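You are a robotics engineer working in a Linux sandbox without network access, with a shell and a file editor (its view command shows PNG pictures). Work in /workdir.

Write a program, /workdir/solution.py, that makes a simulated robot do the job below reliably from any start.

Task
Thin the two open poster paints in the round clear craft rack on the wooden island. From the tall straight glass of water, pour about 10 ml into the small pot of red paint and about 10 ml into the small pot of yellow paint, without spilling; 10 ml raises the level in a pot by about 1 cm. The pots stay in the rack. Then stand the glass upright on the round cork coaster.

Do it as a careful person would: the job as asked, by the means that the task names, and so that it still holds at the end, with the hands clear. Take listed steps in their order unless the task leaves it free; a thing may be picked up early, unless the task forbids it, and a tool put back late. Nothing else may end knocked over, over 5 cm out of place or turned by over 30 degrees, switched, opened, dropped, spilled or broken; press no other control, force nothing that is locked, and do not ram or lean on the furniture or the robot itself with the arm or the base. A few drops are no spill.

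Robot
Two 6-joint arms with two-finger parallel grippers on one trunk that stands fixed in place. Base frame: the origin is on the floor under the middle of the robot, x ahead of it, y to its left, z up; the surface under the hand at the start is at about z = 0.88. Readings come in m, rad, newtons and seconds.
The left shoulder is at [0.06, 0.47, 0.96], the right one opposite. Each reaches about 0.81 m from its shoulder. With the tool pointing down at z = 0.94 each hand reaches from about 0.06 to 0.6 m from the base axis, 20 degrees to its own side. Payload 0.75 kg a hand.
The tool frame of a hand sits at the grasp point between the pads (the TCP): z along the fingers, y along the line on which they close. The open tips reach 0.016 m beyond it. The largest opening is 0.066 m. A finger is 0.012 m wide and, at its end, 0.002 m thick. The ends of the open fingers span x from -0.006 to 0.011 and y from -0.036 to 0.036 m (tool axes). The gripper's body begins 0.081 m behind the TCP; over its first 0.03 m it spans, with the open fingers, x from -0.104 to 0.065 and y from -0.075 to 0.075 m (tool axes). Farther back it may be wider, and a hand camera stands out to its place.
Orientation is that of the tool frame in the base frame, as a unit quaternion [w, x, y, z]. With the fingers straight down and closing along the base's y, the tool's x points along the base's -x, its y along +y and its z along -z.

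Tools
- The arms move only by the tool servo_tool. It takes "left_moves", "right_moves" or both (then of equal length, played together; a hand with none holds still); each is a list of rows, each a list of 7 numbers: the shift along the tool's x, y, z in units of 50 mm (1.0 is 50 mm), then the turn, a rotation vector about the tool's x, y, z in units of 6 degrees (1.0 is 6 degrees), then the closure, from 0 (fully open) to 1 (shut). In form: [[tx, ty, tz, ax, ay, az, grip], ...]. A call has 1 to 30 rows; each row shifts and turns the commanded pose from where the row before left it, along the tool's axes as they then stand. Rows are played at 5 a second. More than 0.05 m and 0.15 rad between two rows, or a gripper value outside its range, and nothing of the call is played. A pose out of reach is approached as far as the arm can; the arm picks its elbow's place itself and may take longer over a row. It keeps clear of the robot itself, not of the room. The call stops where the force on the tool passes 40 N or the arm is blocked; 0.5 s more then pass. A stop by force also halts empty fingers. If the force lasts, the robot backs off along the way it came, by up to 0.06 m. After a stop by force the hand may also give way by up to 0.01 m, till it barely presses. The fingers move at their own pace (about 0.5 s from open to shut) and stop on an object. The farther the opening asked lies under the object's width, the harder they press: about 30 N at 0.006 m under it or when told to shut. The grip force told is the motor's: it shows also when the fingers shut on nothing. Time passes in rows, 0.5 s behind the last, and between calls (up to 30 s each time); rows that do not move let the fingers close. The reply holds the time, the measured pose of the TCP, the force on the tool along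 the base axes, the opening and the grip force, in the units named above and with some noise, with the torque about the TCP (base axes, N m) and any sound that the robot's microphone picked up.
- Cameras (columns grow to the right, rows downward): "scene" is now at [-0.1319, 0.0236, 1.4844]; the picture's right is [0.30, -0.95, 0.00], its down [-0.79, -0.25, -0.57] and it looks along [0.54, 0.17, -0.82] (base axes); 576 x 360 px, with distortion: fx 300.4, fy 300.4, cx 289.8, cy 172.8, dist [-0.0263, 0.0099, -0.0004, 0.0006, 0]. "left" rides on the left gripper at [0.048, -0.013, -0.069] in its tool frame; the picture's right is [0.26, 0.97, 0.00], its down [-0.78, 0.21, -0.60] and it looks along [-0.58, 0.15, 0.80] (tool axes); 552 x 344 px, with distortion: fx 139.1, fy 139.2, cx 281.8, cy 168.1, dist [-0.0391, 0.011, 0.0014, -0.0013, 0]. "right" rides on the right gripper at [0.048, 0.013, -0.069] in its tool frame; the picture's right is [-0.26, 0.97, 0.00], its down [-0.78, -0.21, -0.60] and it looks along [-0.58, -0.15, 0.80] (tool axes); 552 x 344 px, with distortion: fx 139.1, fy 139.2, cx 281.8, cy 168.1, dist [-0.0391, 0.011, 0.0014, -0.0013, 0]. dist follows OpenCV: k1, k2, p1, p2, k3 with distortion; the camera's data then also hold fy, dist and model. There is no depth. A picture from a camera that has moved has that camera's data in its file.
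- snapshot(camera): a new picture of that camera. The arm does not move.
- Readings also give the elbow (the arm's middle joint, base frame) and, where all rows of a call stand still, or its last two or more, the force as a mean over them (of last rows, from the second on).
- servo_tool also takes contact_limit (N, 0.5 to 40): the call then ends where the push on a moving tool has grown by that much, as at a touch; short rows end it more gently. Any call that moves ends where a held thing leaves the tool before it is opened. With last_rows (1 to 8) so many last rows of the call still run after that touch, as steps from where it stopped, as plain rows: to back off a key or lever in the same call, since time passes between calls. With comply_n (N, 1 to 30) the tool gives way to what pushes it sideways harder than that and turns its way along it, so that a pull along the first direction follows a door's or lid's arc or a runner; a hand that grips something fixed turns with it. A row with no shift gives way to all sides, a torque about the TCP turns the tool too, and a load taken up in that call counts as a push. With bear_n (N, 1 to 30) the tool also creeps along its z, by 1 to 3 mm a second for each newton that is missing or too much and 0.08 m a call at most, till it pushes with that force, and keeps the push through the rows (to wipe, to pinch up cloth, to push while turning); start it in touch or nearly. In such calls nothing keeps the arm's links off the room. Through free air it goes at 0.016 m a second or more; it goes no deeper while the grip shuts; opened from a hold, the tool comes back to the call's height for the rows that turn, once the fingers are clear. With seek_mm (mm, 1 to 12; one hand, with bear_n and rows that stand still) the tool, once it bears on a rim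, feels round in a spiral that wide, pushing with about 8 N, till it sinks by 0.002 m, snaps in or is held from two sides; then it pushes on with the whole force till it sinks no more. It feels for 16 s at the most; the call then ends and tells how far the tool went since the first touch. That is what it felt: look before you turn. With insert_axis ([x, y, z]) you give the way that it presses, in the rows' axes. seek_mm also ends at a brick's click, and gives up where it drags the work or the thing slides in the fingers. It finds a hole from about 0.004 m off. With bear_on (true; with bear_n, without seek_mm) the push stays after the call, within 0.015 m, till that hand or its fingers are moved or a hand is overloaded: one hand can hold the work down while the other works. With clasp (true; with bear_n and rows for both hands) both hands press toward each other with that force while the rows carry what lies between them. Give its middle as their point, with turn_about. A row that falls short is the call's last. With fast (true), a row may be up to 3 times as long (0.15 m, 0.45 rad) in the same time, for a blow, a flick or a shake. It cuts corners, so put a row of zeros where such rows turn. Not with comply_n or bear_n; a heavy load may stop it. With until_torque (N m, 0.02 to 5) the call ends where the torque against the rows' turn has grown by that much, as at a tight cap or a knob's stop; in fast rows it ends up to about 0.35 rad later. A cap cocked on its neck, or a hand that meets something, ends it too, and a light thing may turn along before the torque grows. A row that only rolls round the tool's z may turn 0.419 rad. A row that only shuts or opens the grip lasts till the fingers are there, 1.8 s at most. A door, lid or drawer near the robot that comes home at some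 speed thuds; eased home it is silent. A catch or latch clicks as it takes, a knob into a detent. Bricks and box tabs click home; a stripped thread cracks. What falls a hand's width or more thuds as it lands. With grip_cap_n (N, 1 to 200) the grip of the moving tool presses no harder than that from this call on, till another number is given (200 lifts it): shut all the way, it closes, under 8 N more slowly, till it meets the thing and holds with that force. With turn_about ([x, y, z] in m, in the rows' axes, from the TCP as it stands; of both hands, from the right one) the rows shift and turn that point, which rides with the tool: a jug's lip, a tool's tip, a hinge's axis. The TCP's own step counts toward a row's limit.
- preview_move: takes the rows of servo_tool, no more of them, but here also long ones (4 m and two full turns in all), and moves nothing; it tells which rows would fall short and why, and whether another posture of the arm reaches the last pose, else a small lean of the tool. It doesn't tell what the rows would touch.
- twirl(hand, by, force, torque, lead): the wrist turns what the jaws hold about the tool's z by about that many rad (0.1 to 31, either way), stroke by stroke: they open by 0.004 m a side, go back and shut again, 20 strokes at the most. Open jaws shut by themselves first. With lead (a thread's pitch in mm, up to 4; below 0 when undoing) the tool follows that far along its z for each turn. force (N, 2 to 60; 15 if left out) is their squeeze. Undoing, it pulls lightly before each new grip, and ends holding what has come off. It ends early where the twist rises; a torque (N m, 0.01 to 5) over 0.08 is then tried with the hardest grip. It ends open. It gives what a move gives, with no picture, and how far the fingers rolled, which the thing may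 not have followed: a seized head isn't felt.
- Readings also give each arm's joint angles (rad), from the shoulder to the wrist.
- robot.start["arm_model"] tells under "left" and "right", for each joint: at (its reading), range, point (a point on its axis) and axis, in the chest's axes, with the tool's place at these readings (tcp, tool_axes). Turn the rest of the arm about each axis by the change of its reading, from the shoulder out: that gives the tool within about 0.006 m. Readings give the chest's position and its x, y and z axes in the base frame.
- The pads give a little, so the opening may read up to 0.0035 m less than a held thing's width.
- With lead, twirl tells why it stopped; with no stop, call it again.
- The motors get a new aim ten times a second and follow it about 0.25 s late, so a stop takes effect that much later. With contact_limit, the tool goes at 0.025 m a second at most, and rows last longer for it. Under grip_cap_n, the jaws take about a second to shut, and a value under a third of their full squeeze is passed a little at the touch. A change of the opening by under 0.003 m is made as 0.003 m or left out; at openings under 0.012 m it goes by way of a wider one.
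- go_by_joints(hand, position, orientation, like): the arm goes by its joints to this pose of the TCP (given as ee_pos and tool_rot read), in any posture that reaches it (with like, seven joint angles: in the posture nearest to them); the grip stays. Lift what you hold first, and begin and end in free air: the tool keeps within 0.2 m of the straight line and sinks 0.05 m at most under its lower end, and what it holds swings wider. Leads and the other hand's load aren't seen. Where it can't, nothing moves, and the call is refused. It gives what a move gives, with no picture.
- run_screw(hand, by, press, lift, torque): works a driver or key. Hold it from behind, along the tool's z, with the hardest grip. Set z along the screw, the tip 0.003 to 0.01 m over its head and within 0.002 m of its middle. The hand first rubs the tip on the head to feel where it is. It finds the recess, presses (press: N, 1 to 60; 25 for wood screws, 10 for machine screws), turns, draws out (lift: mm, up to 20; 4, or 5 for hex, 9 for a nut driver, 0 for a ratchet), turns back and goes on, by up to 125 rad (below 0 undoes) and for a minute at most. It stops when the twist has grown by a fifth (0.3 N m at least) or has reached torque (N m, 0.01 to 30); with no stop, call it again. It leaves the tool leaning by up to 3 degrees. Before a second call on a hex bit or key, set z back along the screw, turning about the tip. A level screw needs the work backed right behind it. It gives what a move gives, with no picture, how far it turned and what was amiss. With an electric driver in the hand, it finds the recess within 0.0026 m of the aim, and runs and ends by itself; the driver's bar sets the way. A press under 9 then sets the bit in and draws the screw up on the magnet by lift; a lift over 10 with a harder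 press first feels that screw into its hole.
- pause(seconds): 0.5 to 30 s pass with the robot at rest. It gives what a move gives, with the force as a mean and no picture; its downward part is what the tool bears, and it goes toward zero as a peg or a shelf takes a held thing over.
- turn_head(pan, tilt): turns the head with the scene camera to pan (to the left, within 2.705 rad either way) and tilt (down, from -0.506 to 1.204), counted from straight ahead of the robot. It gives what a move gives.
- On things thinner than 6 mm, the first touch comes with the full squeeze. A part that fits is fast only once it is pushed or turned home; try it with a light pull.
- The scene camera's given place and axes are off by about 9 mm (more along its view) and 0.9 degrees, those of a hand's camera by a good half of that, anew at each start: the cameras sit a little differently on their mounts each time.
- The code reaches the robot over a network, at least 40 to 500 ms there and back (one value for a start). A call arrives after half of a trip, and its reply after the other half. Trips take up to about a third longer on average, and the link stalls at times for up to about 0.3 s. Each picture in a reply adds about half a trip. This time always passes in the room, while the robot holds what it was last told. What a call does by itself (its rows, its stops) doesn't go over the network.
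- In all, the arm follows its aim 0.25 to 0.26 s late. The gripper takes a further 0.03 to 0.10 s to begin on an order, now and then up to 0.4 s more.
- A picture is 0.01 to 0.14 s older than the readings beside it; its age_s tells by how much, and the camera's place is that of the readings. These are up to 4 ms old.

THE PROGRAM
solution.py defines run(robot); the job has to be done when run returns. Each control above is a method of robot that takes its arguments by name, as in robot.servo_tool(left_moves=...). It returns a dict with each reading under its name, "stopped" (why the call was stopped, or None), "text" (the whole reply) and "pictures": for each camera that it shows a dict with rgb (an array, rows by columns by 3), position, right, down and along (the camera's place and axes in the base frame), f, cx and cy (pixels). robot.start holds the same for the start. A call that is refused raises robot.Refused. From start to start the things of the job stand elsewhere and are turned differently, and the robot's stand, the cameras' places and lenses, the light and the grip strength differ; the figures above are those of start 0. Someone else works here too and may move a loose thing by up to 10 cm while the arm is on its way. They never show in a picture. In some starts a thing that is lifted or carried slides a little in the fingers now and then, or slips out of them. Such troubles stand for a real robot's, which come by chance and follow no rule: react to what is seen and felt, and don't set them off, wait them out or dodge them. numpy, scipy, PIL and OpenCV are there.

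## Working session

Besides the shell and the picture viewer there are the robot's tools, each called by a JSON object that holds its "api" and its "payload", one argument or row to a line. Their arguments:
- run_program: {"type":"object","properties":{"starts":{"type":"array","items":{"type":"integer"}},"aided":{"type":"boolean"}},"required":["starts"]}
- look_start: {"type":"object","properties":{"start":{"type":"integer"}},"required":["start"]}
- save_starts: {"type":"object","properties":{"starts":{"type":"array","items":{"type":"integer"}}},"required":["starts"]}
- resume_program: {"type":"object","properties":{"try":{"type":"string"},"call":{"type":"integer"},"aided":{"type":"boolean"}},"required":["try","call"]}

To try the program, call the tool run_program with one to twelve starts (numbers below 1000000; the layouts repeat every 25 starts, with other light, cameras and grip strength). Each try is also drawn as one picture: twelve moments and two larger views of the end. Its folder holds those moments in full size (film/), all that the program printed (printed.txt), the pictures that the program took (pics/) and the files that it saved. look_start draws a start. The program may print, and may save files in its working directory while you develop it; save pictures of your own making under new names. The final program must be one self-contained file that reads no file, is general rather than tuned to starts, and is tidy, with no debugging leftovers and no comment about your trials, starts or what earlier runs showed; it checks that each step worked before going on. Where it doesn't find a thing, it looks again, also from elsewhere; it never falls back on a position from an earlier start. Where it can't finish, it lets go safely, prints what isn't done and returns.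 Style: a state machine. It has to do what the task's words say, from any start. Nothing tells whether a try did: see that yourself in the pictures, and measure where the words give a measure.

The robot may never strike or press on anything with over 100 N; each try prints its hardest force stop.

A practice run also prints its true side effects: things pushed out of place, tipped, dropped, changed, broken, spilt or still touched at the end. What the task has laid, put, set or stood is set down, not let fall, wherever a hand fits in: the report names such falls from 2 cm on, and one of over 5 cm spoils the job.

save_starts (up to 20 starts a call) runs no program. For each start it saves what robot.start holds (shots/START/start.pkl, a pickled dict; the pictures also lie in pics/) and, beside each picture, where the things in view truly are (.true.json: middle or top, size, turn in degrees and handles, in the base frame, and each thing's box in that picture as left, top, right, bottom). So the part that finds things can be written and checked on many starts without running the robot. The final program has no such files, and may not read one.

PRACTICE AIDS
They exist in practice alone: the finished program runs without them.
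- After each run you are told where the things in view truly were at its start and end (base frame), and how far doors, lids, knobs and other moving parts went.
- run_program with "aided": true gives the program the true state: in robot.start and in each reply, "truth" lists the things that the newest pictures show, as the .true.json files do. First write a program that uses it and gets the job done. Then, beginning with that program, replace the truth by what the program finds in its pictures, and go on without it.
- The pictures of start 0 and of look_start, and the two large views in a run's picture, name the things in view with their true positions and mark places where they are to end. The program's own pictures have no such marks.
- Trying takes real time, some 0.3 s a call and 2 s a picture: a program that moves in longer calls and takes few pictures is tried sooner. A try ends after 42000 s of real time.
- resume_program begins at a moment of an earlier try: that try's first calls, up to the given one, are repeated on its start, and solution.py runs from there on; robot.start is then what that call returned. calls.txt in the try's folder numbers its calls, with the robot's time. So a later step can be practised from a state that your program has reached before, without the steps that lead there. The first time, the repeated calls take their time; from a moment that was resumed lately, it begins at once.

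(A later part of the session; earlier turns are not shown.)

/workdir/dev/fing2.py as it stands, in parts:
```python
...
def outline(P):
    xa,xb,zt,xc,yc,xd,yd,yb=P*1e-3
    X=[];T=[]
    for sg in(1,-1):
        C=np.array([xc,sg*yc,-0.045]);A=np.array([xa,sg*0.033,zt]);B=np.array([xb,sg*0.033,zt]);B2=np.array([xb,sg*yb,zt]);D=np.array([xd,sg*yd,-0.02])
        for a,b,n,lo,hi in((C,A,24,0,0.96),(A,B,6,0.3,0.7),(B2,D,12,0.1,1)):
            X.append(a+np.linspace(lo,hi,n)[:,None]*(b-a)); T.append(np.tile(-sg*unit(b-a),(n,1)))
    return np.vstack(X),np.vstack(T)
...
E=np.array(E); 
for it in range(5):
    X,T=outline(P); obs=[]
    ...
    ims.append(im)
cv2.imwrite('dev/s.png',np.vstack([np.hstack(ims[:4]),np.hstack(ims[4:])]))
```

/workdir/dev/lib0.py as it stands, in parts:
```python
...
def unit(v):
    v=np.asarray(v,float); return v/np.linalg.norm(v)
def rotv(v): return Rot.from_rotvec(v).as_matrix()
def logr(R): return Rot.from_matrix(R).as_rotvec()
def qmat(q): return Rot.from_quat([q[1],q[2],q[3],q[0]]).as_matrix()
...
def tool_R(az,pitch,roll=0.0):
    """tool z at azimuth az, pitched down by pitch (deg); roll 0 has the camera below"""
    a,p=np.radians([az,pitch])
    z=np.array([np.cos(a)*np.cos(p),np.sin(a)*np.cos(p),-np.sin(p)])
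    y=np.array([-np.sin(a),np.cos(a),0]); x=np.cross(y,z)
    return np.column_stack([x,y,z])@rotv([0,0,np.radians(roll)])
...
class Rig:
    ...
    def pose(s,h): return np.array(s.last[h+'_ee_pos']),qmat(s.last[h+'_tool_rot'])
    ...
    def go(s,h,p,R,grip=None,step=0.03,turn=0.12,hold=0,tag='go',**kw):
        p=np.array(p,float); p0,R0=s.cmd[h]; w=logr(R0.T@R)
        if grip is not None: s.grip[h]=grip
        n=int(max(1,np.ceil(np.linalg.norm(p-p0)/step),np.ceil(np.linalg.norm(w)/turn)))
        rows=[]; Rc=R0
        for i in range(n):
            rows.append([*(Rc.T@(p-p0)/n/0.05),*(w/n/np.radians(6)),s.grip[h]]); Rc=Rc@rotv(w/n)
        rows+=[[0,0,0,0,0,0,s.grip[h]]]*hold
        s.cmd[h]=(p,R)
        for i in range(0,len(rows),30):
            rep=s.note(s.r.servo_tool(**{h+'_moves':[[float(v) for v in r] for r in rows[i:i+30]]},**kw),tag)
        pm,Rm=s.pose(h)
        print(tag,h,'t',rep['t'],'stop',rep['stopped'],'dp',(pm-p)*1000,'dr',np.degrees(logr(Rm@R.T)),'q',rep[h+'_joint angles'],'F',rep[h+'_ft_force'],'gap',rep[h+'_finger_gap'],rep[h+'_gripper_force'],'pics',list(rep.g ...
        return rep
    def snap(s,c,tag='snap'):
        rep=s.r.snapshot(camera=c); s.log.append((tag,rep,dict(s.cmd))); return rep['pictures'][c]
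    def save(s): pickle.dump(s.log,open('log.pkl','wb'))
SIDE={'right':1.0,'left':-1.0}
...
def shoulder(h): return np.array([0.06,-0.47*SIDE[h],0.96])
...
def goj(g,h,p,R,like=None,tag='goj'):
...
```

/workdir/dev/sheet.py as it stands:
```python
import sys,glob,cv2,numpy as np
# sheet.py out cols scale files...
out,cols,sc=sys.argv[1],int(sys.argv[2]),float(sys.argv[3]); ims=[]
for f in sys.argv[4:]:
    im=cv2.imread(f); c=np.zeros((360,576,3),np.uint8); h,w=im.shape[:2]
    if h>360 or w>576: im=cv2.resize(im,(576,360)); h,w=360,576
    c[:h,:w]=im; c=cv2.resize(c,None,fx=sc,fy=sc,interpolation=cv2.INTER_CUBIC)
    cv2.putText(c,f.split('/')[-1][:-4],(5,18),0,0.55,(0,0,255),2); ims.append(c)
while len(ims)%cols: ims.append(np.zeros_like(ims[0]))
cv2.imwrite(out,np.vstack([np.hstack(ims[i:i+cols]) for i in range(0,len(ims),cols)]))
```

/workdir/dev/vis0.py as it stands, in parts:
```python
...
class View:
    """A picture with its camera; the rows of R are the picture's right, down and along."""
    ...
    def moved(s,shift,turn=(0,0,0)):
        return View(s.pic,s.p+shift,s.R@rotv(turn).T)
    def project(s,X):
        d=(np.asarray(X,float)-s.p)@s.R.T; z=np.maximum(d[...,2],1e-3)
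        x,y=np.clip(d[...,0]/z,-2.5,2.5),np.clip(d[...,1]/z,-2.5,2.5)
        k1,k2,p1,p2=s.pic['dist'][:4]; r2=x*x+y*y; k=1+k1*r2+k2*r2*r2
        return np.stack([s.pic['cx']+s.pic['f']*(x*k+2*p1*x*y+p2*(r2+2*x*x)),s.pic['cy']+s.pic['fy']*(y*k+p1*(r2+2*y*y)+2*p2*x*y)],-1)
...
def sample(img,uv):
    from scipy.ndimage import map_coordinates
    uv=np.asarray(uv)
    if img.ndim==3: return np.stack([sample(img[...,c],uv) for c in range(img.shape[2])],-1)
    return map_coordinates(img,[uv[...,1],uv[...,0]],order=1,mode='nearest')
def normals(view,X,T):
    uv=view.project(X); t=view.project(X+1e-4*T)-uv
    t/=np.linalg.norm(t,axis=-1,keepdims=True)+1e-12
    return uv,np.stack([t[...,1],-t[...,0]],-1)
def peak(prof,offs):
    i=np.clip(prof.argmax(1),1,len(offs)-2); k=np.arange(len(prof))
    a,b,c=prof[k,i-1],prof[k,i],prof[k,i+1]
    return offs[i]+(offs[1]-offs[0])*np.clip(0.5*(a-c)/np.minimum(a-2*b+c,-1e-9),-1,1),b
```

View /workdir/dev/s.png

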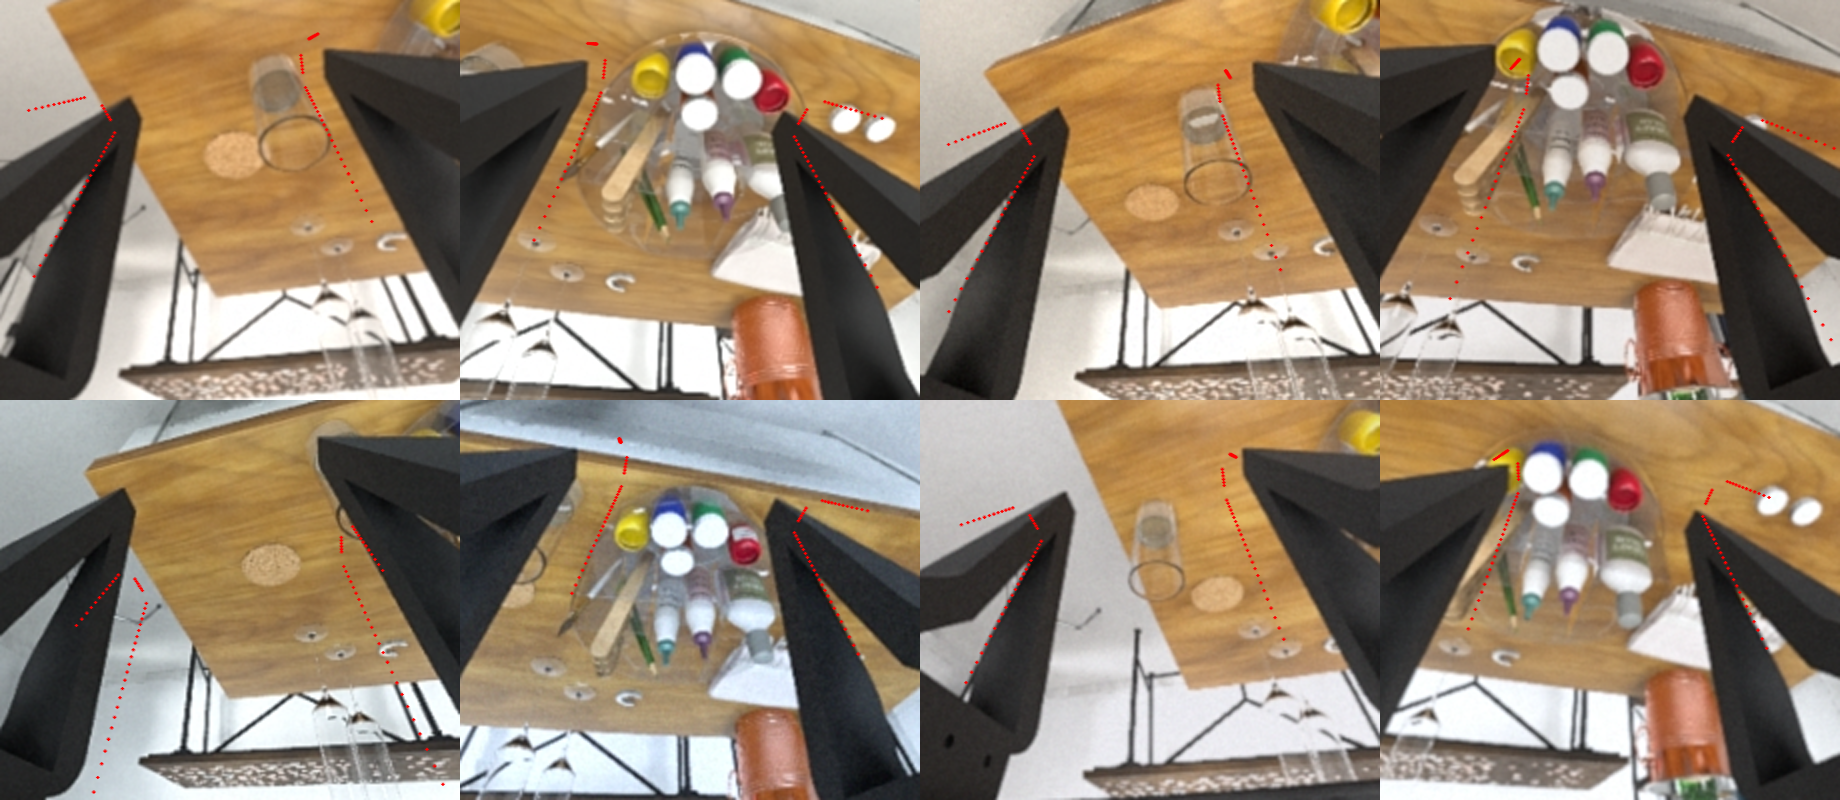

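```bash
cd /workdir; sed -i 's/np.tile(-sg\*unit(b-a)/np.tile(sg*unit(b-a)/' dev/fing2.py; sed -i 's/for it in range(5)/for it in range(7)/; s/ims\[:4\]),np.hstack(ims\[4:\])\]))/ims[:4]),np.hstack(ims[4:])])[:400])/' dev/fing2.py; python3 dev/fing2.py
```

```text
[ -1.0387   8.5902  16.7292 -21.0407  37.9144  17.7336  47.7535  35.6891] 0.07001938143253228
[ -0.9634   8.6092  16.7572 -22.6431  38.7907  16.4014  50.6629  35.9174] 0.06999067958386677
[ -0.9657   8.6252  16.7575 -22.707   38.8384  16.2997  50.828   35.8588] 0.07837613385758127
[ -0.959    8.639   16.7498 -22.6651  38.8229  16.325   50.7707  35.8615] 0.07697454056104872
[ -0.9548   8.6427  16.7483 -22.6606  38.823   16.3303  50.7586  35.8602] 0.07654705356881866
[ -0.952    8.6469  16.7458 -22.6562  38.8223  16.333   50.7597  35.8563] 0.07663117327251079
[ -0.9497   8.6487  16.7443 -22.6536  38.8224  16.3358  50.7555  35.8589] 0.07656723394763035
mean [-0.2827 -1.4661 -0.7281] [ 0.0441 -0.0699  0.0216] sd [3.7909 3.3715 4.3681] [0.3541 0.2947 0.3073]
mean [ 0.2459 -0.5603  0.6585] [-0.0448  0.0941 -0.0172] sd [3.5768 3.6741 4.2915] [0.3151 0.3137 0.2782]
[ 0.9408  2.4543 -0.4449 -4.9156  9.8371 -1.0787]
```

View /workdir/dev/s.png

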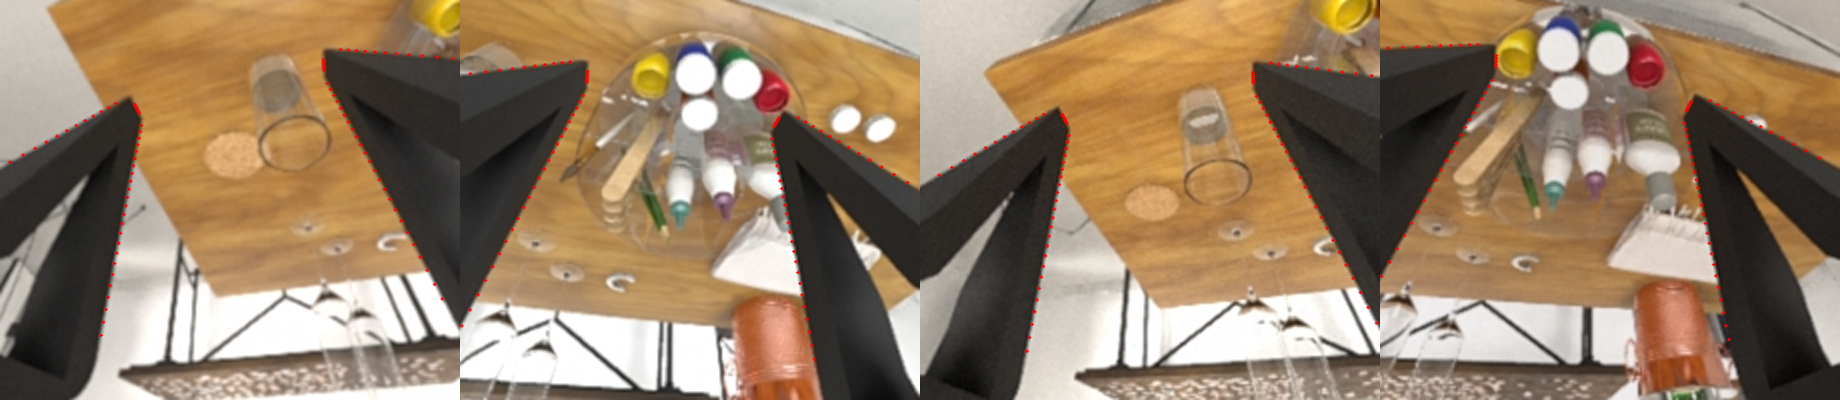

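```bash
cd /workdir; cat >> dev/vis0.py <<'E'
def finger_outline():
    X=[];T=[]
    for sg in(1,-1):
        m=np.array([1,sg,1])*1e-3
        C,A,B,B2,D=(m*v for v in([-22.65,38.8,-45],[-0.95,33,16.75],[8.65,33,16.75],[8.65,35.85,16.75],[16.3,50.75,-20]))
        for a,b,n,lo,hi in((C,A,24,0,0.96),(A,B,6,0.3,0.7),(B2,D,12,0.1,1)):
            X.append(a+np.linspace(lo,hi,n)[:,None]*(b-a)); T.append(np.tile(sg*unit(b-a),(n,1)))
    return np.vstack(X),np.vstack(T)
def mount(pic,h):
    s=SIDE[h]; al=unit([-0.5774,-0.1535*s,0.802]); ri=unit([-0.2567*s,0.9665,0]); ri=unit(ri-(ri@al)*al)
    v=View(pic,np.array([0.048,0.013*s,-0.069]),np.array([ri,np.cross(al,ri),al]))
    lin=cv2.GaussianBlur(v.rgb.astype(np.float32).max(2),(0,0),0.7); g=np.log(lin+20); X,T=finger_outline()
    S=np.stack(np.meshgrid(*[np.arange(-0.0144,0.0145,0.0012)]*3),-1).reshape(-1,3)
    uv,n=normals(v,X[None,::2]-S[:,None],T[None,::2])
    sc=np.clip(sample(g,uv+2.5*n)-sample(g,uv-2.5*n),-0.6,0.6).mean(1)
    e=np.r_[S[sc.argmax()]*1e3,0,0,0]
    for w in(5,3,2):
        uv,n=normals(v.moved(e[:3]*1e-3,e[3:]*1e-2),X,T); offs=np.linspace(-w,w,17); pts=uv[:,None]+offs[None,:,None]*n[:,None]
        o,st=peak(sample(lin,pts+0.7*n[:,None])-sample(lin,pts-0.7*n[:,None]),offs); tg=uv+o[:,None]*n
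        e=least_squares(lambda e:np.r_[((v.moved(e[:3]*1e-3,e[3:]*1e-2).project(X)-tg)*n).sum(1)*(st>12)/0.3,e[:3]/5,e[3:]/0.6],e,loss='soft_l1').x
    m=v.moved(e[:3]*1e-3,e[3:]*1e-2); return m.p,m.R
def hand_view(pic,mnt,t,R): return View(pic,t+R@mnt[0],mnt[1]@R.T)
def cyl_frame(view,B,a):
    d=B-view.p; d=d-(d@a)*a; D=np.linalg.norm(d); n=d/D; return n,np.cross(a,n),D
def side_pts(view,B,a,r,hs,sg):
    n,l,D=cyl_frame(view,B,a); s=min(r/D,0.99)
    return B+np.outer(hs,a)+r*(-s*n+sg*np.sqrt(1-s*s)*l)
def ring_pts(view,B,a,r,h,ang):
    n,l,D=cyl_frame(view,B,a); c,s=np.cos(ang)[:,None],np.sin(ang)[:,None]
    return B+h*a+r*(-c*n+s*l),s*n+c*l
E
cat > dev/gl1.py <<'E'
import sys; sys.path.insert(0,'/workdir/dev')
from lib0 import *
exec(open('dev/vis0.py').read())
from scipy.optimize import minimize
def load(run,h='right'):
    log=pickle.load(open(run+'/log.pkl','rb')); out=[]; last=None
    for tag,rep,cmd in log:
        if 't' in rep: last=rep
        if h in rep.get('pictures',{}): out.append((rep['pictures'][h],np.array(last[h+'_ee_pos']),qmat(last[h+'_tool_rot']),rep.get('truth')))
    return out
def contour(v,x):
    B=x[:3]; a=unit([x[3],x[4],1]); X=[];T=[]
    for sg in(1,-1):
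        X.append(side_pts(v,B,a,0.031,np.linspace(0.012,0.14,24),sg)); T.append(np.tile(a,(24,1)))
    p,t=ring_pts(v,B,a,0.031,0.15,np.linspace(-1.4,1.4,14)); X.append(p);T.append(t)
    p,t=ring_pts(v,B,a,0.029,0.008,np.linspace(-1.3,1.3,14)); X.append(p);T.append(t)
    return np.vstack(X),np.vstack(T)
if __name__=='__main__':
  ims=[]
  for s in (9,4,14,17,3):
    L=load(f'runs/005_start{s}'); mnt=mount(L[2][0],'right'); pic,t,R,tr=L[3]
    v=hand_view(pic,mnt,t,R); G=np.array([x for x in tr if x['name']=='tall glass'][0]['centre'])-[0,0,0.075]
    f=cv2.GaussianBlur(v.rgb.astype(np.float32),(0,0),0.7)
    def score(x,w=1.0):
        uv,n=normals(v,*contour(v,x)); d=np.abs(sample(f,uv+w*n)-sample(f,uv-w*n)).max(1); tt=n[:,::-1]*[1,-1]
        e=np.abs(sample(f,uv+w*tt)-sample(f,uv-w*tt)).max(1)
        return np.tanh((d-e)/8).mean()
    rng=np.random.default_rng(0); S=np.r_[G,0,0]+rng.normal(size=(2500,5))*[0.008,0.008,0.006,0.05,0.05]
    sc=[score(x,1.5) for x in S]; best=[]
    for i in np.argsort(sc)[-8:]:
        r=minimize(lambda y:-score(S[i]+y*[0.002,0.002,0.002,0.02,0.02]),np.zeros(5),method='Nelder-Mead',options=dict(initial_simplex=np.vstack([np.zeros(5),np.eye(5)]),xatol=0.02,fatol=1e-3))
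        best.append((r.fun,S[i]+r.x*[0.002,0.002,0.002,0.02,0.02]))
    best.sort(key=lambda b:b[0]); x=best[0][1]; print(s,[round(b[0],2) for b in best[:4]],(x[:3]-G)*1e3,np.degrees(x[3:]),'tool',R.T@(x[:3]+0.09*unit([x[3],x[4],1])-t)*1e3)
    a=unit([x[3],x[4],1]); hs=np.arange(0.165,-0.012,-0.00025); rs=np.arange(-0.042,0.042,0.00025)
    U=np.stack([side_pts(v,x[:3],a,abs(r)+1e-9,hs,-np.sign(r)) for r in rs],1)
    im=sample(v.rgb.astype(np.float32),v.project(U)).astype(np.uint8)[:,:,::-1].copy()
    for r in(-0.031,0.031): cv2.line(im,(int((r+0.042)/0.00025),0),(int((r+0.042)/0.00025),25),(0,0,255))
    for h in(0,0.01,0.05,0.15): cv2.line(im,(0,int((0.165-h)/0.00025)),(25,int((0.165-h)/0.00025)),(0,0,255))
    ims.append(im)
  cv2.imwrite('dev/s.png',np.hstack(ims))
E
time python3 dev/gl1.py
```

```text
9 [np.float64(-0.81), np.float64(-0.77), np.float64(-0.77), np.float64(-0.76)] [-2.727   4.711  -1.4089] [0.7011 1.9467] tool [-16.6218  -0.0496  64.0027]
4 [np.float64(-0.87), np.float64(-0.83), np.float64(-0.83), np.float64(-0.8)] [ 14.7095 -14.1362  -4.0511] [-4.2494  3.5027] tool [ -4.3023 -11.0375  50.7976]
14 [np.float64(-0.93), np.float64(-0.93), np.float64(-0.89), np.float64(-0.86)] [2.2944 0.3582 4.693 ] [1.1004 0.5449] tool [-21.1542  -7.8215  58.3507]
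17 [np.float64(-0.82), np.float64(-0.81), np.float64(-0.79), np.float64(-0.79)] [-2.8917 11.1122  6.238 ] [1.9421 1.0036] tool [-23.7433  -1.5875  66.2637]
3 [np.float64(-0.7), np.float64(-0.68), np.float64(-0.64), np.float64(-0.58)] [10.6036 -1.0227  1.0129] [-5.659   3.5811] tool [-15.7071  -2.2557  61.4144]
real	0m7.662s
user	0m7.505s
sys	0m0.268s
```

View /workdir/dev/s.png

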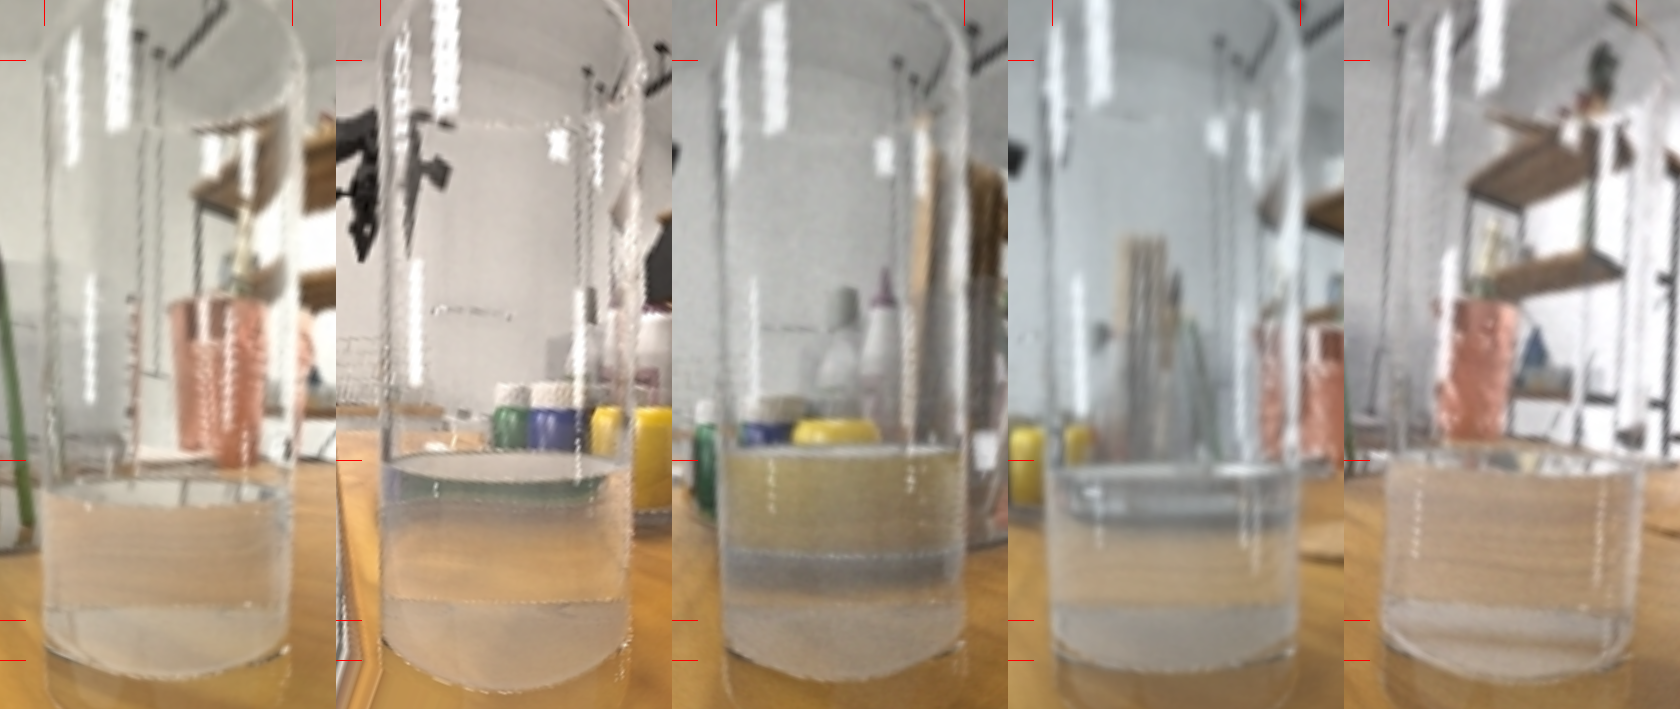

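```bash
cd /workdir; cat >> dev/vis0.py <<'E'
def search(score,x0,sigma,n=1500,rounds=9,keep=12,seed=0):
    """Annealed random search from several seeds; score takes a batch of rows."""
    rng=np.random.default_rng(seed); sigma=np.asarray(sigma,float)
    S=x0+rng.normal(size=(2*n,len(x0)))*sigma; S[0]=x0; sc=score(S,0)
    top=np.argsort(sc)[-keep:]; S=S[top]
    for k in range(1,rounds):
        C=S[:,None]+rng.normal(size=(keep,n//keep,len(x0)))*sigma*0.4*0.65**(k-1); C[:,0]=S
        sc=score(C.reshape(-1,len(x0)),k).reshape(keep,-1); S=C[np.arange(keep),sc.argmax(1)]; sc=sc.max(1)
    return S[sc.argmax()],sc.max()
def units(v): return v/np.linalg.norm(v,axis=-1,keepdims=True)
def glass_contour(v,S,r=0.031):
    B=S[:,None,:3]; a=units(np.c_[S[:,3:5],np.ones(len(S))])[:,None]
    d=B-v.p; d=d-(d*a).sum(-1,keepdims=True)*a; D=np.linalg.norm(d,axis=-1,keepdims=True); n=d/D; l=np.cross(a,n); s=np.minimum(r/D,0.99)
    X=[];T=[]; hs=np.linspace(0.012,0.14,20)[None,:,None]
    for sg in(1,-1):
        X.append(B+hs*a+r*(-s*n+sg*np.sqrt(1-s*s)*l)); T.append(a+0*hs)
    ang=np.linspace(-1.3,1.3,12)[None,:,None]
    for h,rr in((0.15,r),(0.008,r-0.002)):
        X.append(B+h*a+rr*(-np.cos(ang)*n+np.sin(ang)*l)); T.append(np.sin(ang)*n+np.cos(ang)*l)
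    return np.concatenate(X,1),np.concatenate(T,1)
def fit_glass(v,x0,sigma):
    f=cv2.GaussianBlur(v.rgb.astype(np.float32),(0,0),0.7)
    def score(S,k):
        w=1.5 if k<2 else 1.0
        uv,n=normals(v,*glass_contour(v,S)); tt=n[...,::-1]*[1,-1]
        d=np.abs(sample(f,uv+w*n)-sample(f,uv-w*n)).max(-1); e=np.abs(sample(f,uv+w*tt)-sample(f,uv-w*tt)).max(-1)
        return np.tanh((d-e)/8).mean(1)
    return search(score,x0,sigma,n=720)
def pour_pose(lip,phi,tilt,beta,side,Rg,tg):
    """tool pose for a glass whose frame (x = approach direction, z = axis, origin at the foot) is Rg,tg in the tool"""
    phi,tilt,beta=np.radians([phi,tilt,beta]); u=np.array([np.cos(phi),np.sin(phi),0]); w=np.array([0,0,1.]); s=np.cross(w,u)
    a=np.sin(tilt)*u+np.cos(tilt)*w; m=-np.cos(tilt)*u+np.sin(tilt)*w
    n=side*np.cos(beta)*s-np.sin(beta)*m
    G=np.column_stack([n,np.cross(a,n),a]); foot=lip+0.031*m-0.15*a
    R=G@Rg.T; return foot-R@tg,R
E
sed -i "s/^        print(tag,h,'t'/        say(tag,h,'t'/; s/^    print(tag,h,'t'/    say(tag,h,'t'/" dev/lib0.py
cat >> dev/lib0.py <<'E'
def say(*a):
    with open('say.txt','a') as f: print(*a,file=f)
E
cat > dev/e4.py <<'E'
def truth(rep,name): 
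    return [t for t in rep['truth'] if t['name']==name]
def run(robot):
    g=Rig(robot); h='right'
    G=np.array(truth(robot.start,'tall glass')[0]['centre']); G[2]=0.88
    pots=np.array([t['centre'] for t in truth(robot.start,'poster paint pot')]); Y=pots[pots[:,1].argmin()]+[0,0,0.024]
    v=G-shoulder('right'); az=np.degrees(np.arctan2(v[1],v[0]))+25
    n=np.array([np.cos(np.radians(az)),np.sin(np.radians(az)),0]); R=tool_R(az,15)
    goj(g,h,G-0.09*n+[0,0,0.2],tool_R(az,45))
    goj(g,h,G-0.08*n+[0,0,0.085],R); pic=g.snap(h); mnt=mount(pic,h)
    x=np.r_[G,0,0]; sig=[0.008,0.008,0.006,0.05,0.05]
    for back in(0.05,0.035,0.035,0.03,-0.012):
        t,Rm=g.pose(h); x,sc=fit_glass(hand_view(pic,mnt,t,Rm),x,sig); sig=[0.003,0.003,0.003,0.015,0.015]
        a=unit([x[3],x[4],1]); P=x[:3]+0.08*a; nn=unit(Rm[:,2]-(Rm[:,2]@a)*a)
        say('fit',x,sc,Rm.T@(P-t)*1e3)
        Rc=g.cmd[h][1]; roll=np.arcsin(a@Rm[:,1])
        g.go(h,g.cmd[h][0]+(P-back*nn-t),Rc@rotv([0,0,-roll]),step=0.008); pic=g.snap(h)
    t,Rm=g.pose(h); x,sc=fit_glass(hand_view(pic,mnt,t,Rm),x,sig); say('fit',x,sc)
    g.go(h,*g.cmd[h],grip=1.0,hold=3); g.snap(h)
    t,Rm=g.pose(h); a=unit([x[3],x[4],1]); nn=unit(Rm[:,2]-(Rm[:,2]@a)*a)
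    Rg=Rm.T@np.column_stack([nn,np.cross(a,nn),a]); tg=Rm.T@(x[:3]-t); say('Rg',repr(Rg),repr(tg))
    g.go(h,g.cmd[h][0]+[0,0,0.1],g.cmd[h][1],step=0.02); g.snap(h)
    for tilt,dz,back in((20,0.16,0.08),(55,0.07,0.02),(68,0.04,0.005)):
        goj(g,h,*pour_pose(Y+[-back,0,dz],5,tilt,20,1,Rg,tg))
        for c in(h,'scene'): g.snap(c)
        say(truth(g.log[-1][1],'tall glass'))
    goj(g,'left',Y+[-0.03,0.12,0.17],tool_R(-70,70)); g.snap('left')
    goj(g,'left',Y+[0.0,0.06,0.12],tool_R(-70,80)); g.snap('left'); g.snap('scene')
    g.save()
E
cat dev/lib0.py dev/vis0.py dev/e4.py > solution.py
```

```text
(no output)
```

{"api": "run_program", "payload": {
  "starts": [9],
  "aided": true
}}

```text
start 9: the program ran to its end; ended at 23 s after 31 calls; force stops 0; side effects: highball tipped; highball is still touched; picture: runs/006_start9/film.png
truly, at the start (base frame, m): tall glass middle [0.483, -0.159, 0.955], turned -110.0 degrees; poster paint pot middle [0.335, 0.108, 0.92], turned -90.0 degrees; poster paint pot middle [0.35, -0.03, 0.92], turned -90.0 degrees; coaster middle [0.599, -0.369, 0.883], turned 61.0 degrees; art brush middle [0.422, -0.067, 0.967], turned -90.0 degrees; wooden craft stick middle [0.4, -0.023, 0.983], turned -90.0 degrees; wooden craft stick middle [0.411, -0.024, 0.983], turned -90.0 degrees; wooden craft stick middle [0.422, -0.025, 0.984], turned -90.0 degrees; wooden craft stick middle [0.433, -0.025, 0.984], turned -90.0 degrees; paint pot lid middle [0.35, 0.31, 0.886], turned -90.0 degrees; paint pot lid middle [0.326, 0.013, 0.951], turned -90.0 degrees; paint pot lid middle [0.367, 0.03, 0.951], turned -90.0 degrees; poster paint pot middle [0.326, 0.013, 0.92], turned -90.0 degrees; glue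 cap middle [0.457, 0.031, 1.023], turned -90.0 degrees; green pencil middle [0.467, -0.007, 0.971], turned -90.0 degrees; paint pot lid middle [0.35, 0.25, 0.886], turned -90.0 degrees
truly, at the end (base frame, m): tall glass middle [0.253, -0.045, 0.976], turned -81.0 degrees; poster paint pot middle [0.499, 0.158, 0.92], turned 172.0 degrees; poster paint pot middle [0.361, 0.162, 0.92], turned 170.0 degrees; coaster middle [0.599, -0.369, 0.883], turned 61.0 degrees; glue cap middle [0.407, 0.049, 1.023], turned 170.0 degrees; green pencil middle [0.366, 0.043, 0.97], turned 168.0 degrees; green pencil middle [0.356, 0.032, 0.966], turned 168.0 degrees; wooden craft stick middle [0.36, 0.08, 0.976], turned 164.0 degrees; wooden craft stick middle [0.362, 0.082, 0.976], turned 164.0 degrees; wooden craft stick middle [0.363, 0.084, 0.975], turned 163.0 degrees; wooden craft stick middle [0.364, 0.086, 0.975], turned 163.0 degrees; glue cap middle [0.449, 0.072, 1.029], turned 171.0 degrees; art brush middle [0.325, 0.109, 0.962], turned -180.0 degrees; paper glue bottle middle [0.407, 0.049, 0.953], turned 170.0 degrees; tacky glue bottle middle [0.449, 0.072, 0.956], turned 171.0 degrees; craft turntable middle [0.425, 0.063, 0.928], turned to -108.1 degrees (shut 0.0, open 360.0)
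truly, parts that move: craft turntable turns from 0 (shut) to 360 (open) degrees: -0 at the start, -108.1 to -0 on the way, -108.1 at the end
```

```bash
cd /workdir; R=$(ls -d runs/* | tail -1); cut -c1-260 $R/say.txt; python3 dev/sheet.py dev/s.png 3 1 $(ls $R/pics/*.png | tail -12)
```

```text
goj right t 2.1 stop None dp [-1.6133  0.5614 -1.6   ] dr [-0.4836  0.4165  0.1706] q [0.339, -0.086, 0.0, 1.799, 0.637, 0.911, -1.0] want [ 0.3336 -0.0866  1.8004  0.6498  0.9031 -1.0101]
goj right t 4.4 stop None dp [-0.3118  1.0879 -1.1   ] dr [-0.2228  0.007   0.3782] q [0.243, 0.166, 0.0, 2.276, 2.0, 0.904, -2.494] want [ 0.2403  0.1636  2.2786  2.007   0.905  -2.493 ]
fit [ 0.482  -0.1488  0.8785 -0.0116 -0.0267] 0.7943615 [-17.1417   4.1812  83.858 ]
go right t 6.3 stop None dp [-2.5851 -2.1233 -5.3003] dr [-0.2429  0.417   0.2944] q [0.326, 0.241, 0.0, 2.21, 2.087, 0.855, -2.522] F [-9.1, -5.1, 3.8] gap 0.0661 0.0 pics []
fit [ 0.4842 -0.152   0.8796 -0.0026 -0.0045] 0.7718275 [-20.8841  -3.5959  50.2331]
go right t 7.8 stop None dp [-1.9093 -1.1302 -4.7704] dr [-0.0203  0.619  -0.1033] q [0.36, 0.262, 0.0, 2.14, 2.089, 0.813, -2.484] F [-11.1, -6.5, 2.8] gap 0.0661 0.0 pics []
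fit [ 0.4814 -0.1539  0.8799 -0.0072 -0.001 ] 0.732051 [-8.1887  2.3838 29.7797]
go right t 8.8 stop None dp [-0.1343  1.0837 -7.9639] dr [-0.3604  0.9863  0.0123] q [0.361, 0.264, 0.0, 2.147, 2.089, 0.81, -2.498] F [6.8, 1.4, 0.3] gap 0.0661 0.1 pics []
fit [ 0.4796 -0.1546  0.8805  0.0141  0.0035] 0.74673164 [-12.4392   0.3718  29.5562]
go right t 9.8 stop None dp [ -2.2719  -0.2573 -13.7871] dr [-0.4468  1.6425  0.2013] q [0.363, 0.264, 0.0, 2.149, 2.079, 0.806, -2.468] F [-4.6, -3.1, -4.5] gap 0.0661 0.1 pics []
fit [ 0.4794 -0.1557  0.8806  0.0185  0.0312] 0.7280586 [-14.5879  -0.8334  30.35  ]
go right t 11.8 stop None dp [-3.4843 -2.0813 -6.3887] dr [-0.4997  0.6878 -0.1233] q [0.44, 0.314, 0.0, 2.009, 2.1, 0.717, -2.442] F [-10.0, -7.8, 2.7] gap 0.0661 0.1 pics []
fit [ 0.4798 -0.1546  0.8852  0.0084  0.0105] 0.6379225
go right t 13.6 stop None dp [-2.5843 -1.4813 -5.8887] dr [-0.6419  0.7905 -0.0576] q [0.44, 0.316, 0.0, 2.004, 2.091, 0.714, -2.431] F [-9.0, -5.1, 1.3] gap 0.0566 30.0 pics []
Rg array([[-0.2619, -0.0155, -0.965 ],
       [-0.0041,  0.9999, -0.015 ],
       [ 0.9651, -0.    , -0.2619]]) array([0.083 , 0.0015, 0.0108])
go right t 15.3 stop None dp [  2.2157   1.3187 -35.3887] dr [-1.7507  3.4923  0.1804] q [0.44, 0.187, 0.0, 1.878, 1.714, 0.616, -1.96] F [2.3, 0.1, -12.4] gap 0.0566 30.0 pics []
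goj right t 16.9 stop None dp [  2.8432   2.2546 -22.6875] dr [-2.6027  0.7559  0.3086] q [1.096, -0.052, 0.0, 2.164, 1.901, 0.319, -1.712] want [ 1.1013 -0.098   2.1636  1.9162  0.3155 -1.7143]
[{'name': 'tall glass', 'centre': [0.217, -0.039, 1.018], 'size': [0.064, 0.062, 0.15], 'yaw': -94.0, 'tilt': 25, 'foot_top_z': [0.931, 1.104]}]
goj right t 18.5 stop None dp [ -2.2931  -2.9151 -10.768 ] dr [-1.3732 -0.2079  0.0488] q [0.881, 0.129, 0.0, 2.063, 1.571, 0.705, -1.007] want [ 0.8773  0.1231  2.0454  1.5783  0.7158 -0.9981]
[{'name': 'tall glass', 'centre': [0.245, -0.046, 0.985], 'size': [0.064, 0.062, 0.15], 'yaw': -85.0, 'tilt': 58, 'foot_top_z': [0.911, 1.059]}]
goj right t 19.5 stop None dp [ -6.707   -2.7501 -10.5149] dr [-1.1818 -0.4495  0.8459] q [0.822, 0.22, 0.0, 2.0, 1.527, 0.852, -0.829] want [ 0.813   0.2174  1.9784  1.5342  0.8602 -0.8071]
[{'name': 'tall glass', 'centre': [0.253, -0.046, 0.976], 'size': [0.064, 0.062, 0.15], 'yaw': -81.0, 'tilt': 70, 'foot_top_z': [0.913, 1.038]}]
goj left t 21.5 stop None dp [-0.4  4.2 -8. ] dr [1.269  0.7404 0.2558] q [0.925, 0.136, 0.0, 1.281, 0.098, 1.417, -0.291] want [ 0.9277  0.1348  1.2604  0.1005  1.412  -0.2931]
goj left t 22.8 stop None dp [ 0.   1.6 -7.8] dr [ 0.6752  0.5575 -0.0851] q [0.97, 0.524, 0.0, 0.834, 0.044, 1.63, -0.248] want [ 0.9718  0.5249  0.8073  0.0431  1.6401 -0.2433]
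```

View /workdir/dev/s.png

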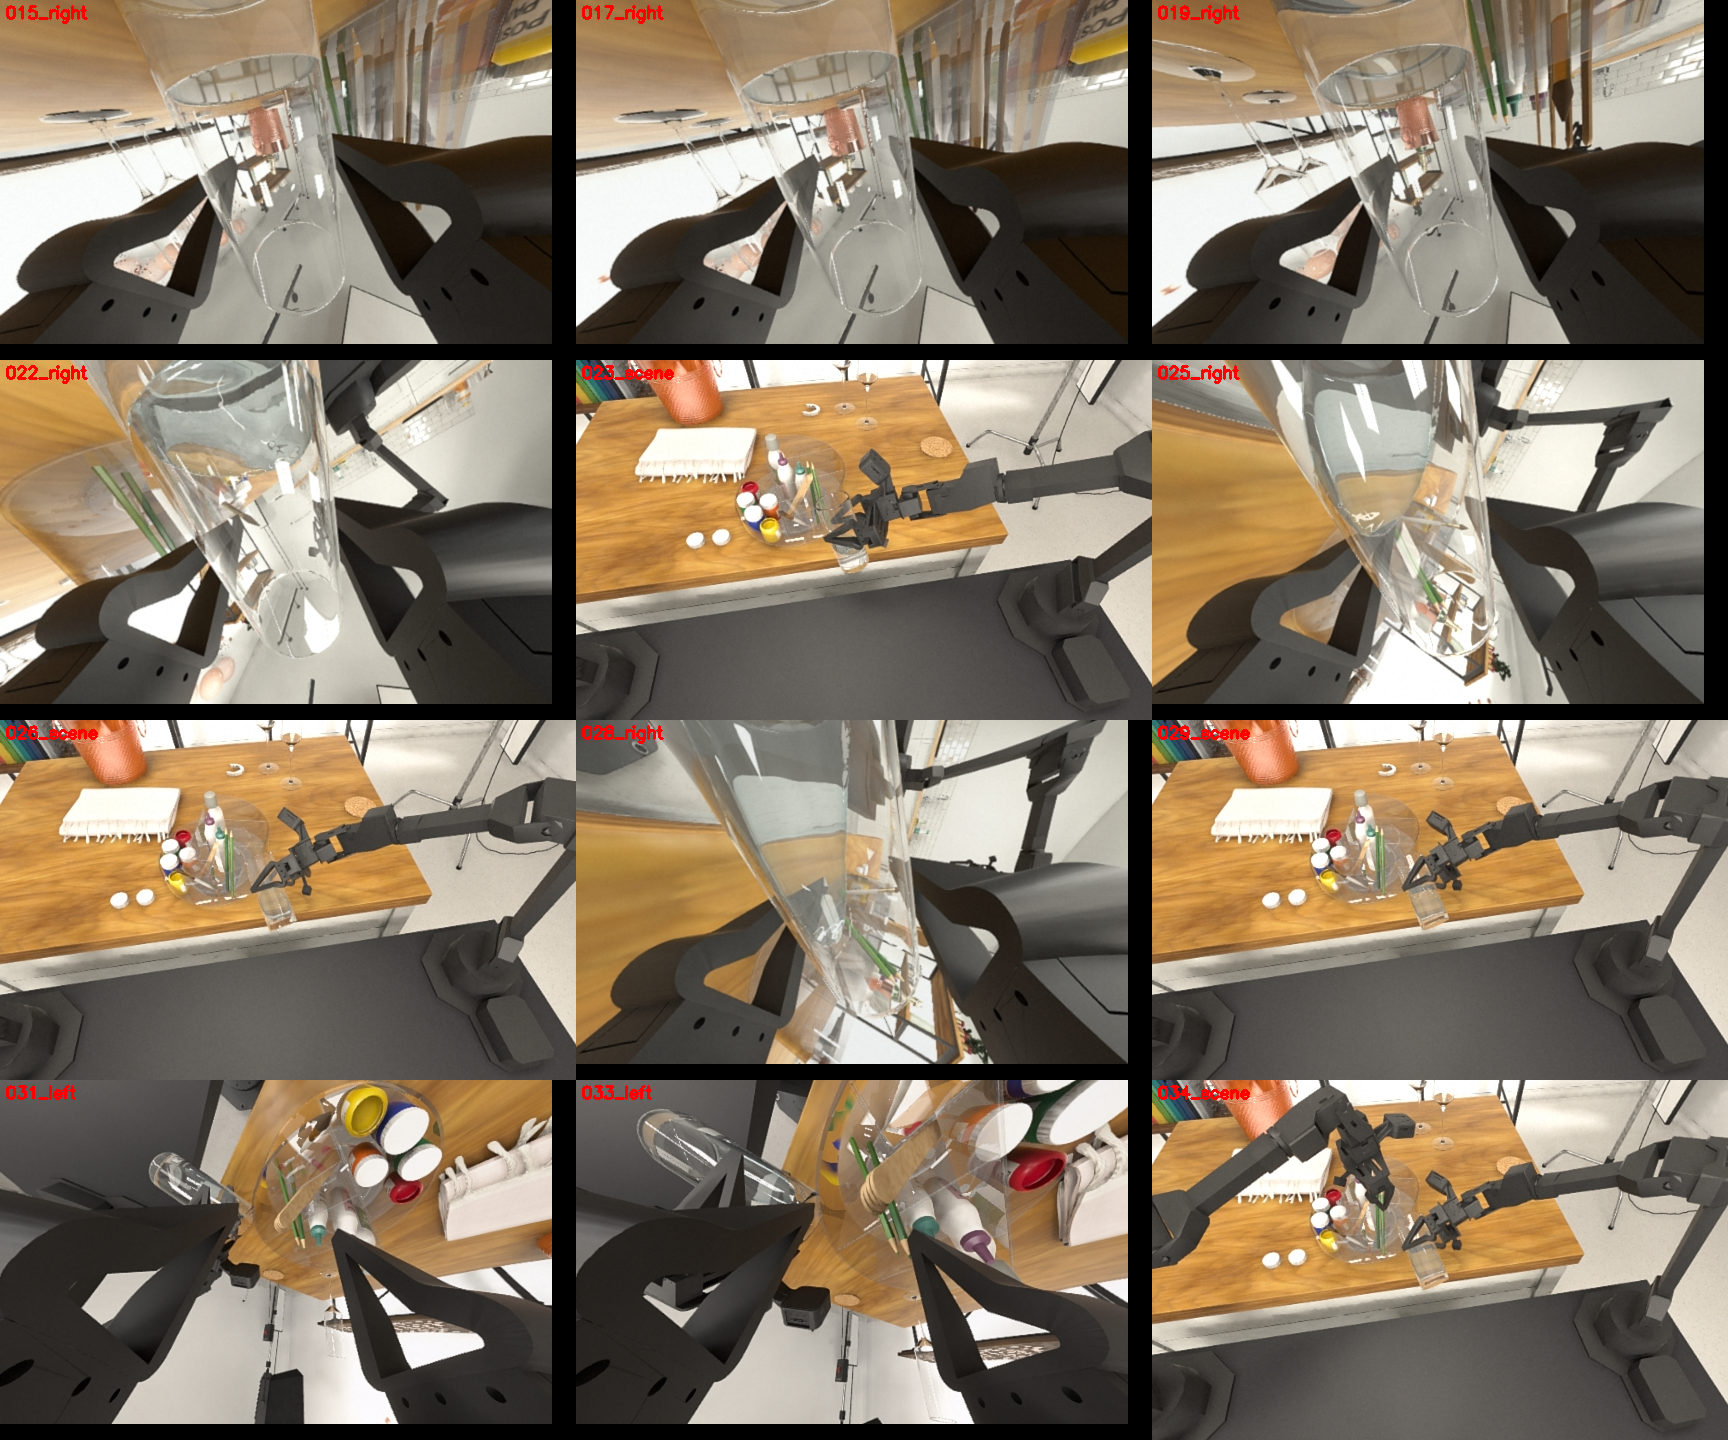

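```bash
cd /workdir; tail -14 runs/006_start9/calls.txt | head -5; cat >> dev/lib0.py <<'E'
def settle(g,h,p,R,n=6,tol=0.0015,**kw):
    p=np.array(p,float)
    for i in range(n):
        t,Rm=g.pose(h); e=p-t; w=logr(R@Rm.T)
        if i and np.linalg.norm(e)<tol and np.linalg.norm(w)<0.006: break
        pc,Rc=g.cmd[h]; g.go(h,pc+e,rotv(w)@Rc,step=0.01,turn=0.04,**kw)
E
cat > dev/e5.py <<'E'
def truth(rep,name): 
    return [t for t in rep['truth'] if t['name']==name]
Rg=np.array([[-0.2619, -0.0155, -0.965 ],[-0.0041,  0.9999, -0.015 ],[ 0.9651, -0.    , -0.2619]]); tg=np.array([0.083 , 0.0015, 0.0108])
Rg=Rot.from_matrix(Rg).as_matrix()
def run(robot):
    g=Rig(robot); h='right'; g.grip[h]=1.0
    Y=np.array([0.35,-0.03,0.944])
    goj(g,h,[0.27,-0.2,1.1],tool_R(85,15))
    for tilt,dz,back in((20,0.17,0.08),(55,0.08,0.03)):
        goj(g,h,*pour_pose(Y+[-back,0,dz],5,tilt,20,1,Rg,tg))
    settle(g,h,*pour_pose(Y+[0.01,0.012,0.035],5,64,20,1,Rg,tg))
    for c in(h,'scene'): g.snap(c)
    say(truth(g.log[-1][1],'tall glass'))
    goj(g,'left',Y+[-0.06,0.15,0.2],tool_R(-70,70)); g.snap('left')
    goj(g,'left',Y+[-0.03,0.04,0.13],tool_R(-90,70)); g.snap('left')
    goj(g,'left',Y+[-0.03,0.07,0.09],tool_R(-80,65)); g.snap('left'); g.snap('scene')
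    g.save()
E
cat dev/lib0.py dev/vis0.py dev/e5.py > solution.py
```

```text
18 16.9 s go_by_joints
19 16.9 s snapshot
20 17.1 s snapshot
21 18.5 s go_by_joints
22 18.5 s snapshot
```

{"api": "resume_program", "payload": {
  "try": "runs/006_start9",
  "call": 16,
  "aided": true
}}

```text
start 9: the program ran to its end; ended at 27 s after 14 calls; force stops 0; side effects: highball tipped; highball is still touched; picture: runs/007_start9/film.png
truly, at the start (base frame, m): tall glass middle [0.483, -0.159, 0.955], turned -110.0 degrees; poster paint pot middle [0.335, 0.108, 0.92], turned -90.0 degrees; poster paint pot middle [0.35, -0.03, 0.92], turned -90.0 degrees; coaster middle [0.599, -0.369, 0.883], turned 61.0 degrees; art brush middle [0.422, -0.067, 0.967], turned -90.0 degrees; wooden craft stick middle [0.4, -0.023, 0.983], turned -90.0 degrees; wooden craft stick middle [0.411, -0.024, 0.983], turned -90.0 degrees; wooden craft stick middle [0.422, -0.025, 0.984], turned -90.0 degrees; wooden craft stick middle [0.433, -0.025, 0.984], turned -90.0 degrees; paint pot lid middle [0.35, 0.31, 0.886], turned -90.0 degrees; paint pot lid middle [0.326, 0.013, 0.951], turned -90.0 degrees; paint pot lid middle [0.367, 0.03, 0.951], turned -90.0 degrees; poster paint pot middle [0.326, 0.013, 0.92], turned -90.0 degrees; glue cap middle [0.457, 0.031, 1.023], turned -90.0 degrees; green pencil middle [0.467, -0.007, 0.971], turned -90.0 degrees; paint pot lid middle [0.35, 0.25, 0.886], turned -90.0 degrees
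truly, at the end (base frame, m): tall glass middle [0.276, -0.028, 0.975], turned -90.0 degrees; poster paint pot middle [0.335, 0.108, 0.92], turned -90.0 degrees; poster paint pot middle [0.35, -0.03, 0.92], turned -90.0 degrees; coaster middle [0.599, -0.369, 0.883], turned 61.0 degrees; paint pot lid middle [0.326, 0.013, 0.951], turned -90.0 degrees; paint pot lid middle [0.319, 0.06, 0.951], turned -90.0 degrees; poster paint pot middle [0.326, 0.013, 0.92], turned -90.0 degrees; paint pot lid middle [0.367, 0.03, 0.951], turned -90.0 degrees; poster paint pot middle [0.319, 0.06, 0.92], turned -90.0 degrees; wooden craft stick middle [0.4, -0.023, 0.983], turned -90.0 degrees; poster paint pot middle [0.367, 0.03, 0.92], turned -90.0 degrees; glue cap middle [0.427, 0.07, 1.029], turned -90.0 degrees; wooden craft stick middle [0.411, -0.024, 0.983], turned -90.0 degrees; wooden craft stick middle [0.422, -0.025, 0.984], turned -90.0 degrees; tacky glue bottle middle [0.427, 0.07, 0.956], turned -90.0 degrees; wooden craft stick middle [0.433, -0.025, 0.984], turned -90.0 degrees
truly, parts that move: craft turntable turns from 0 (shut) to 360 (open) degrees: -0 at the start, -0 to -0 on the way, -0 at the end
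```

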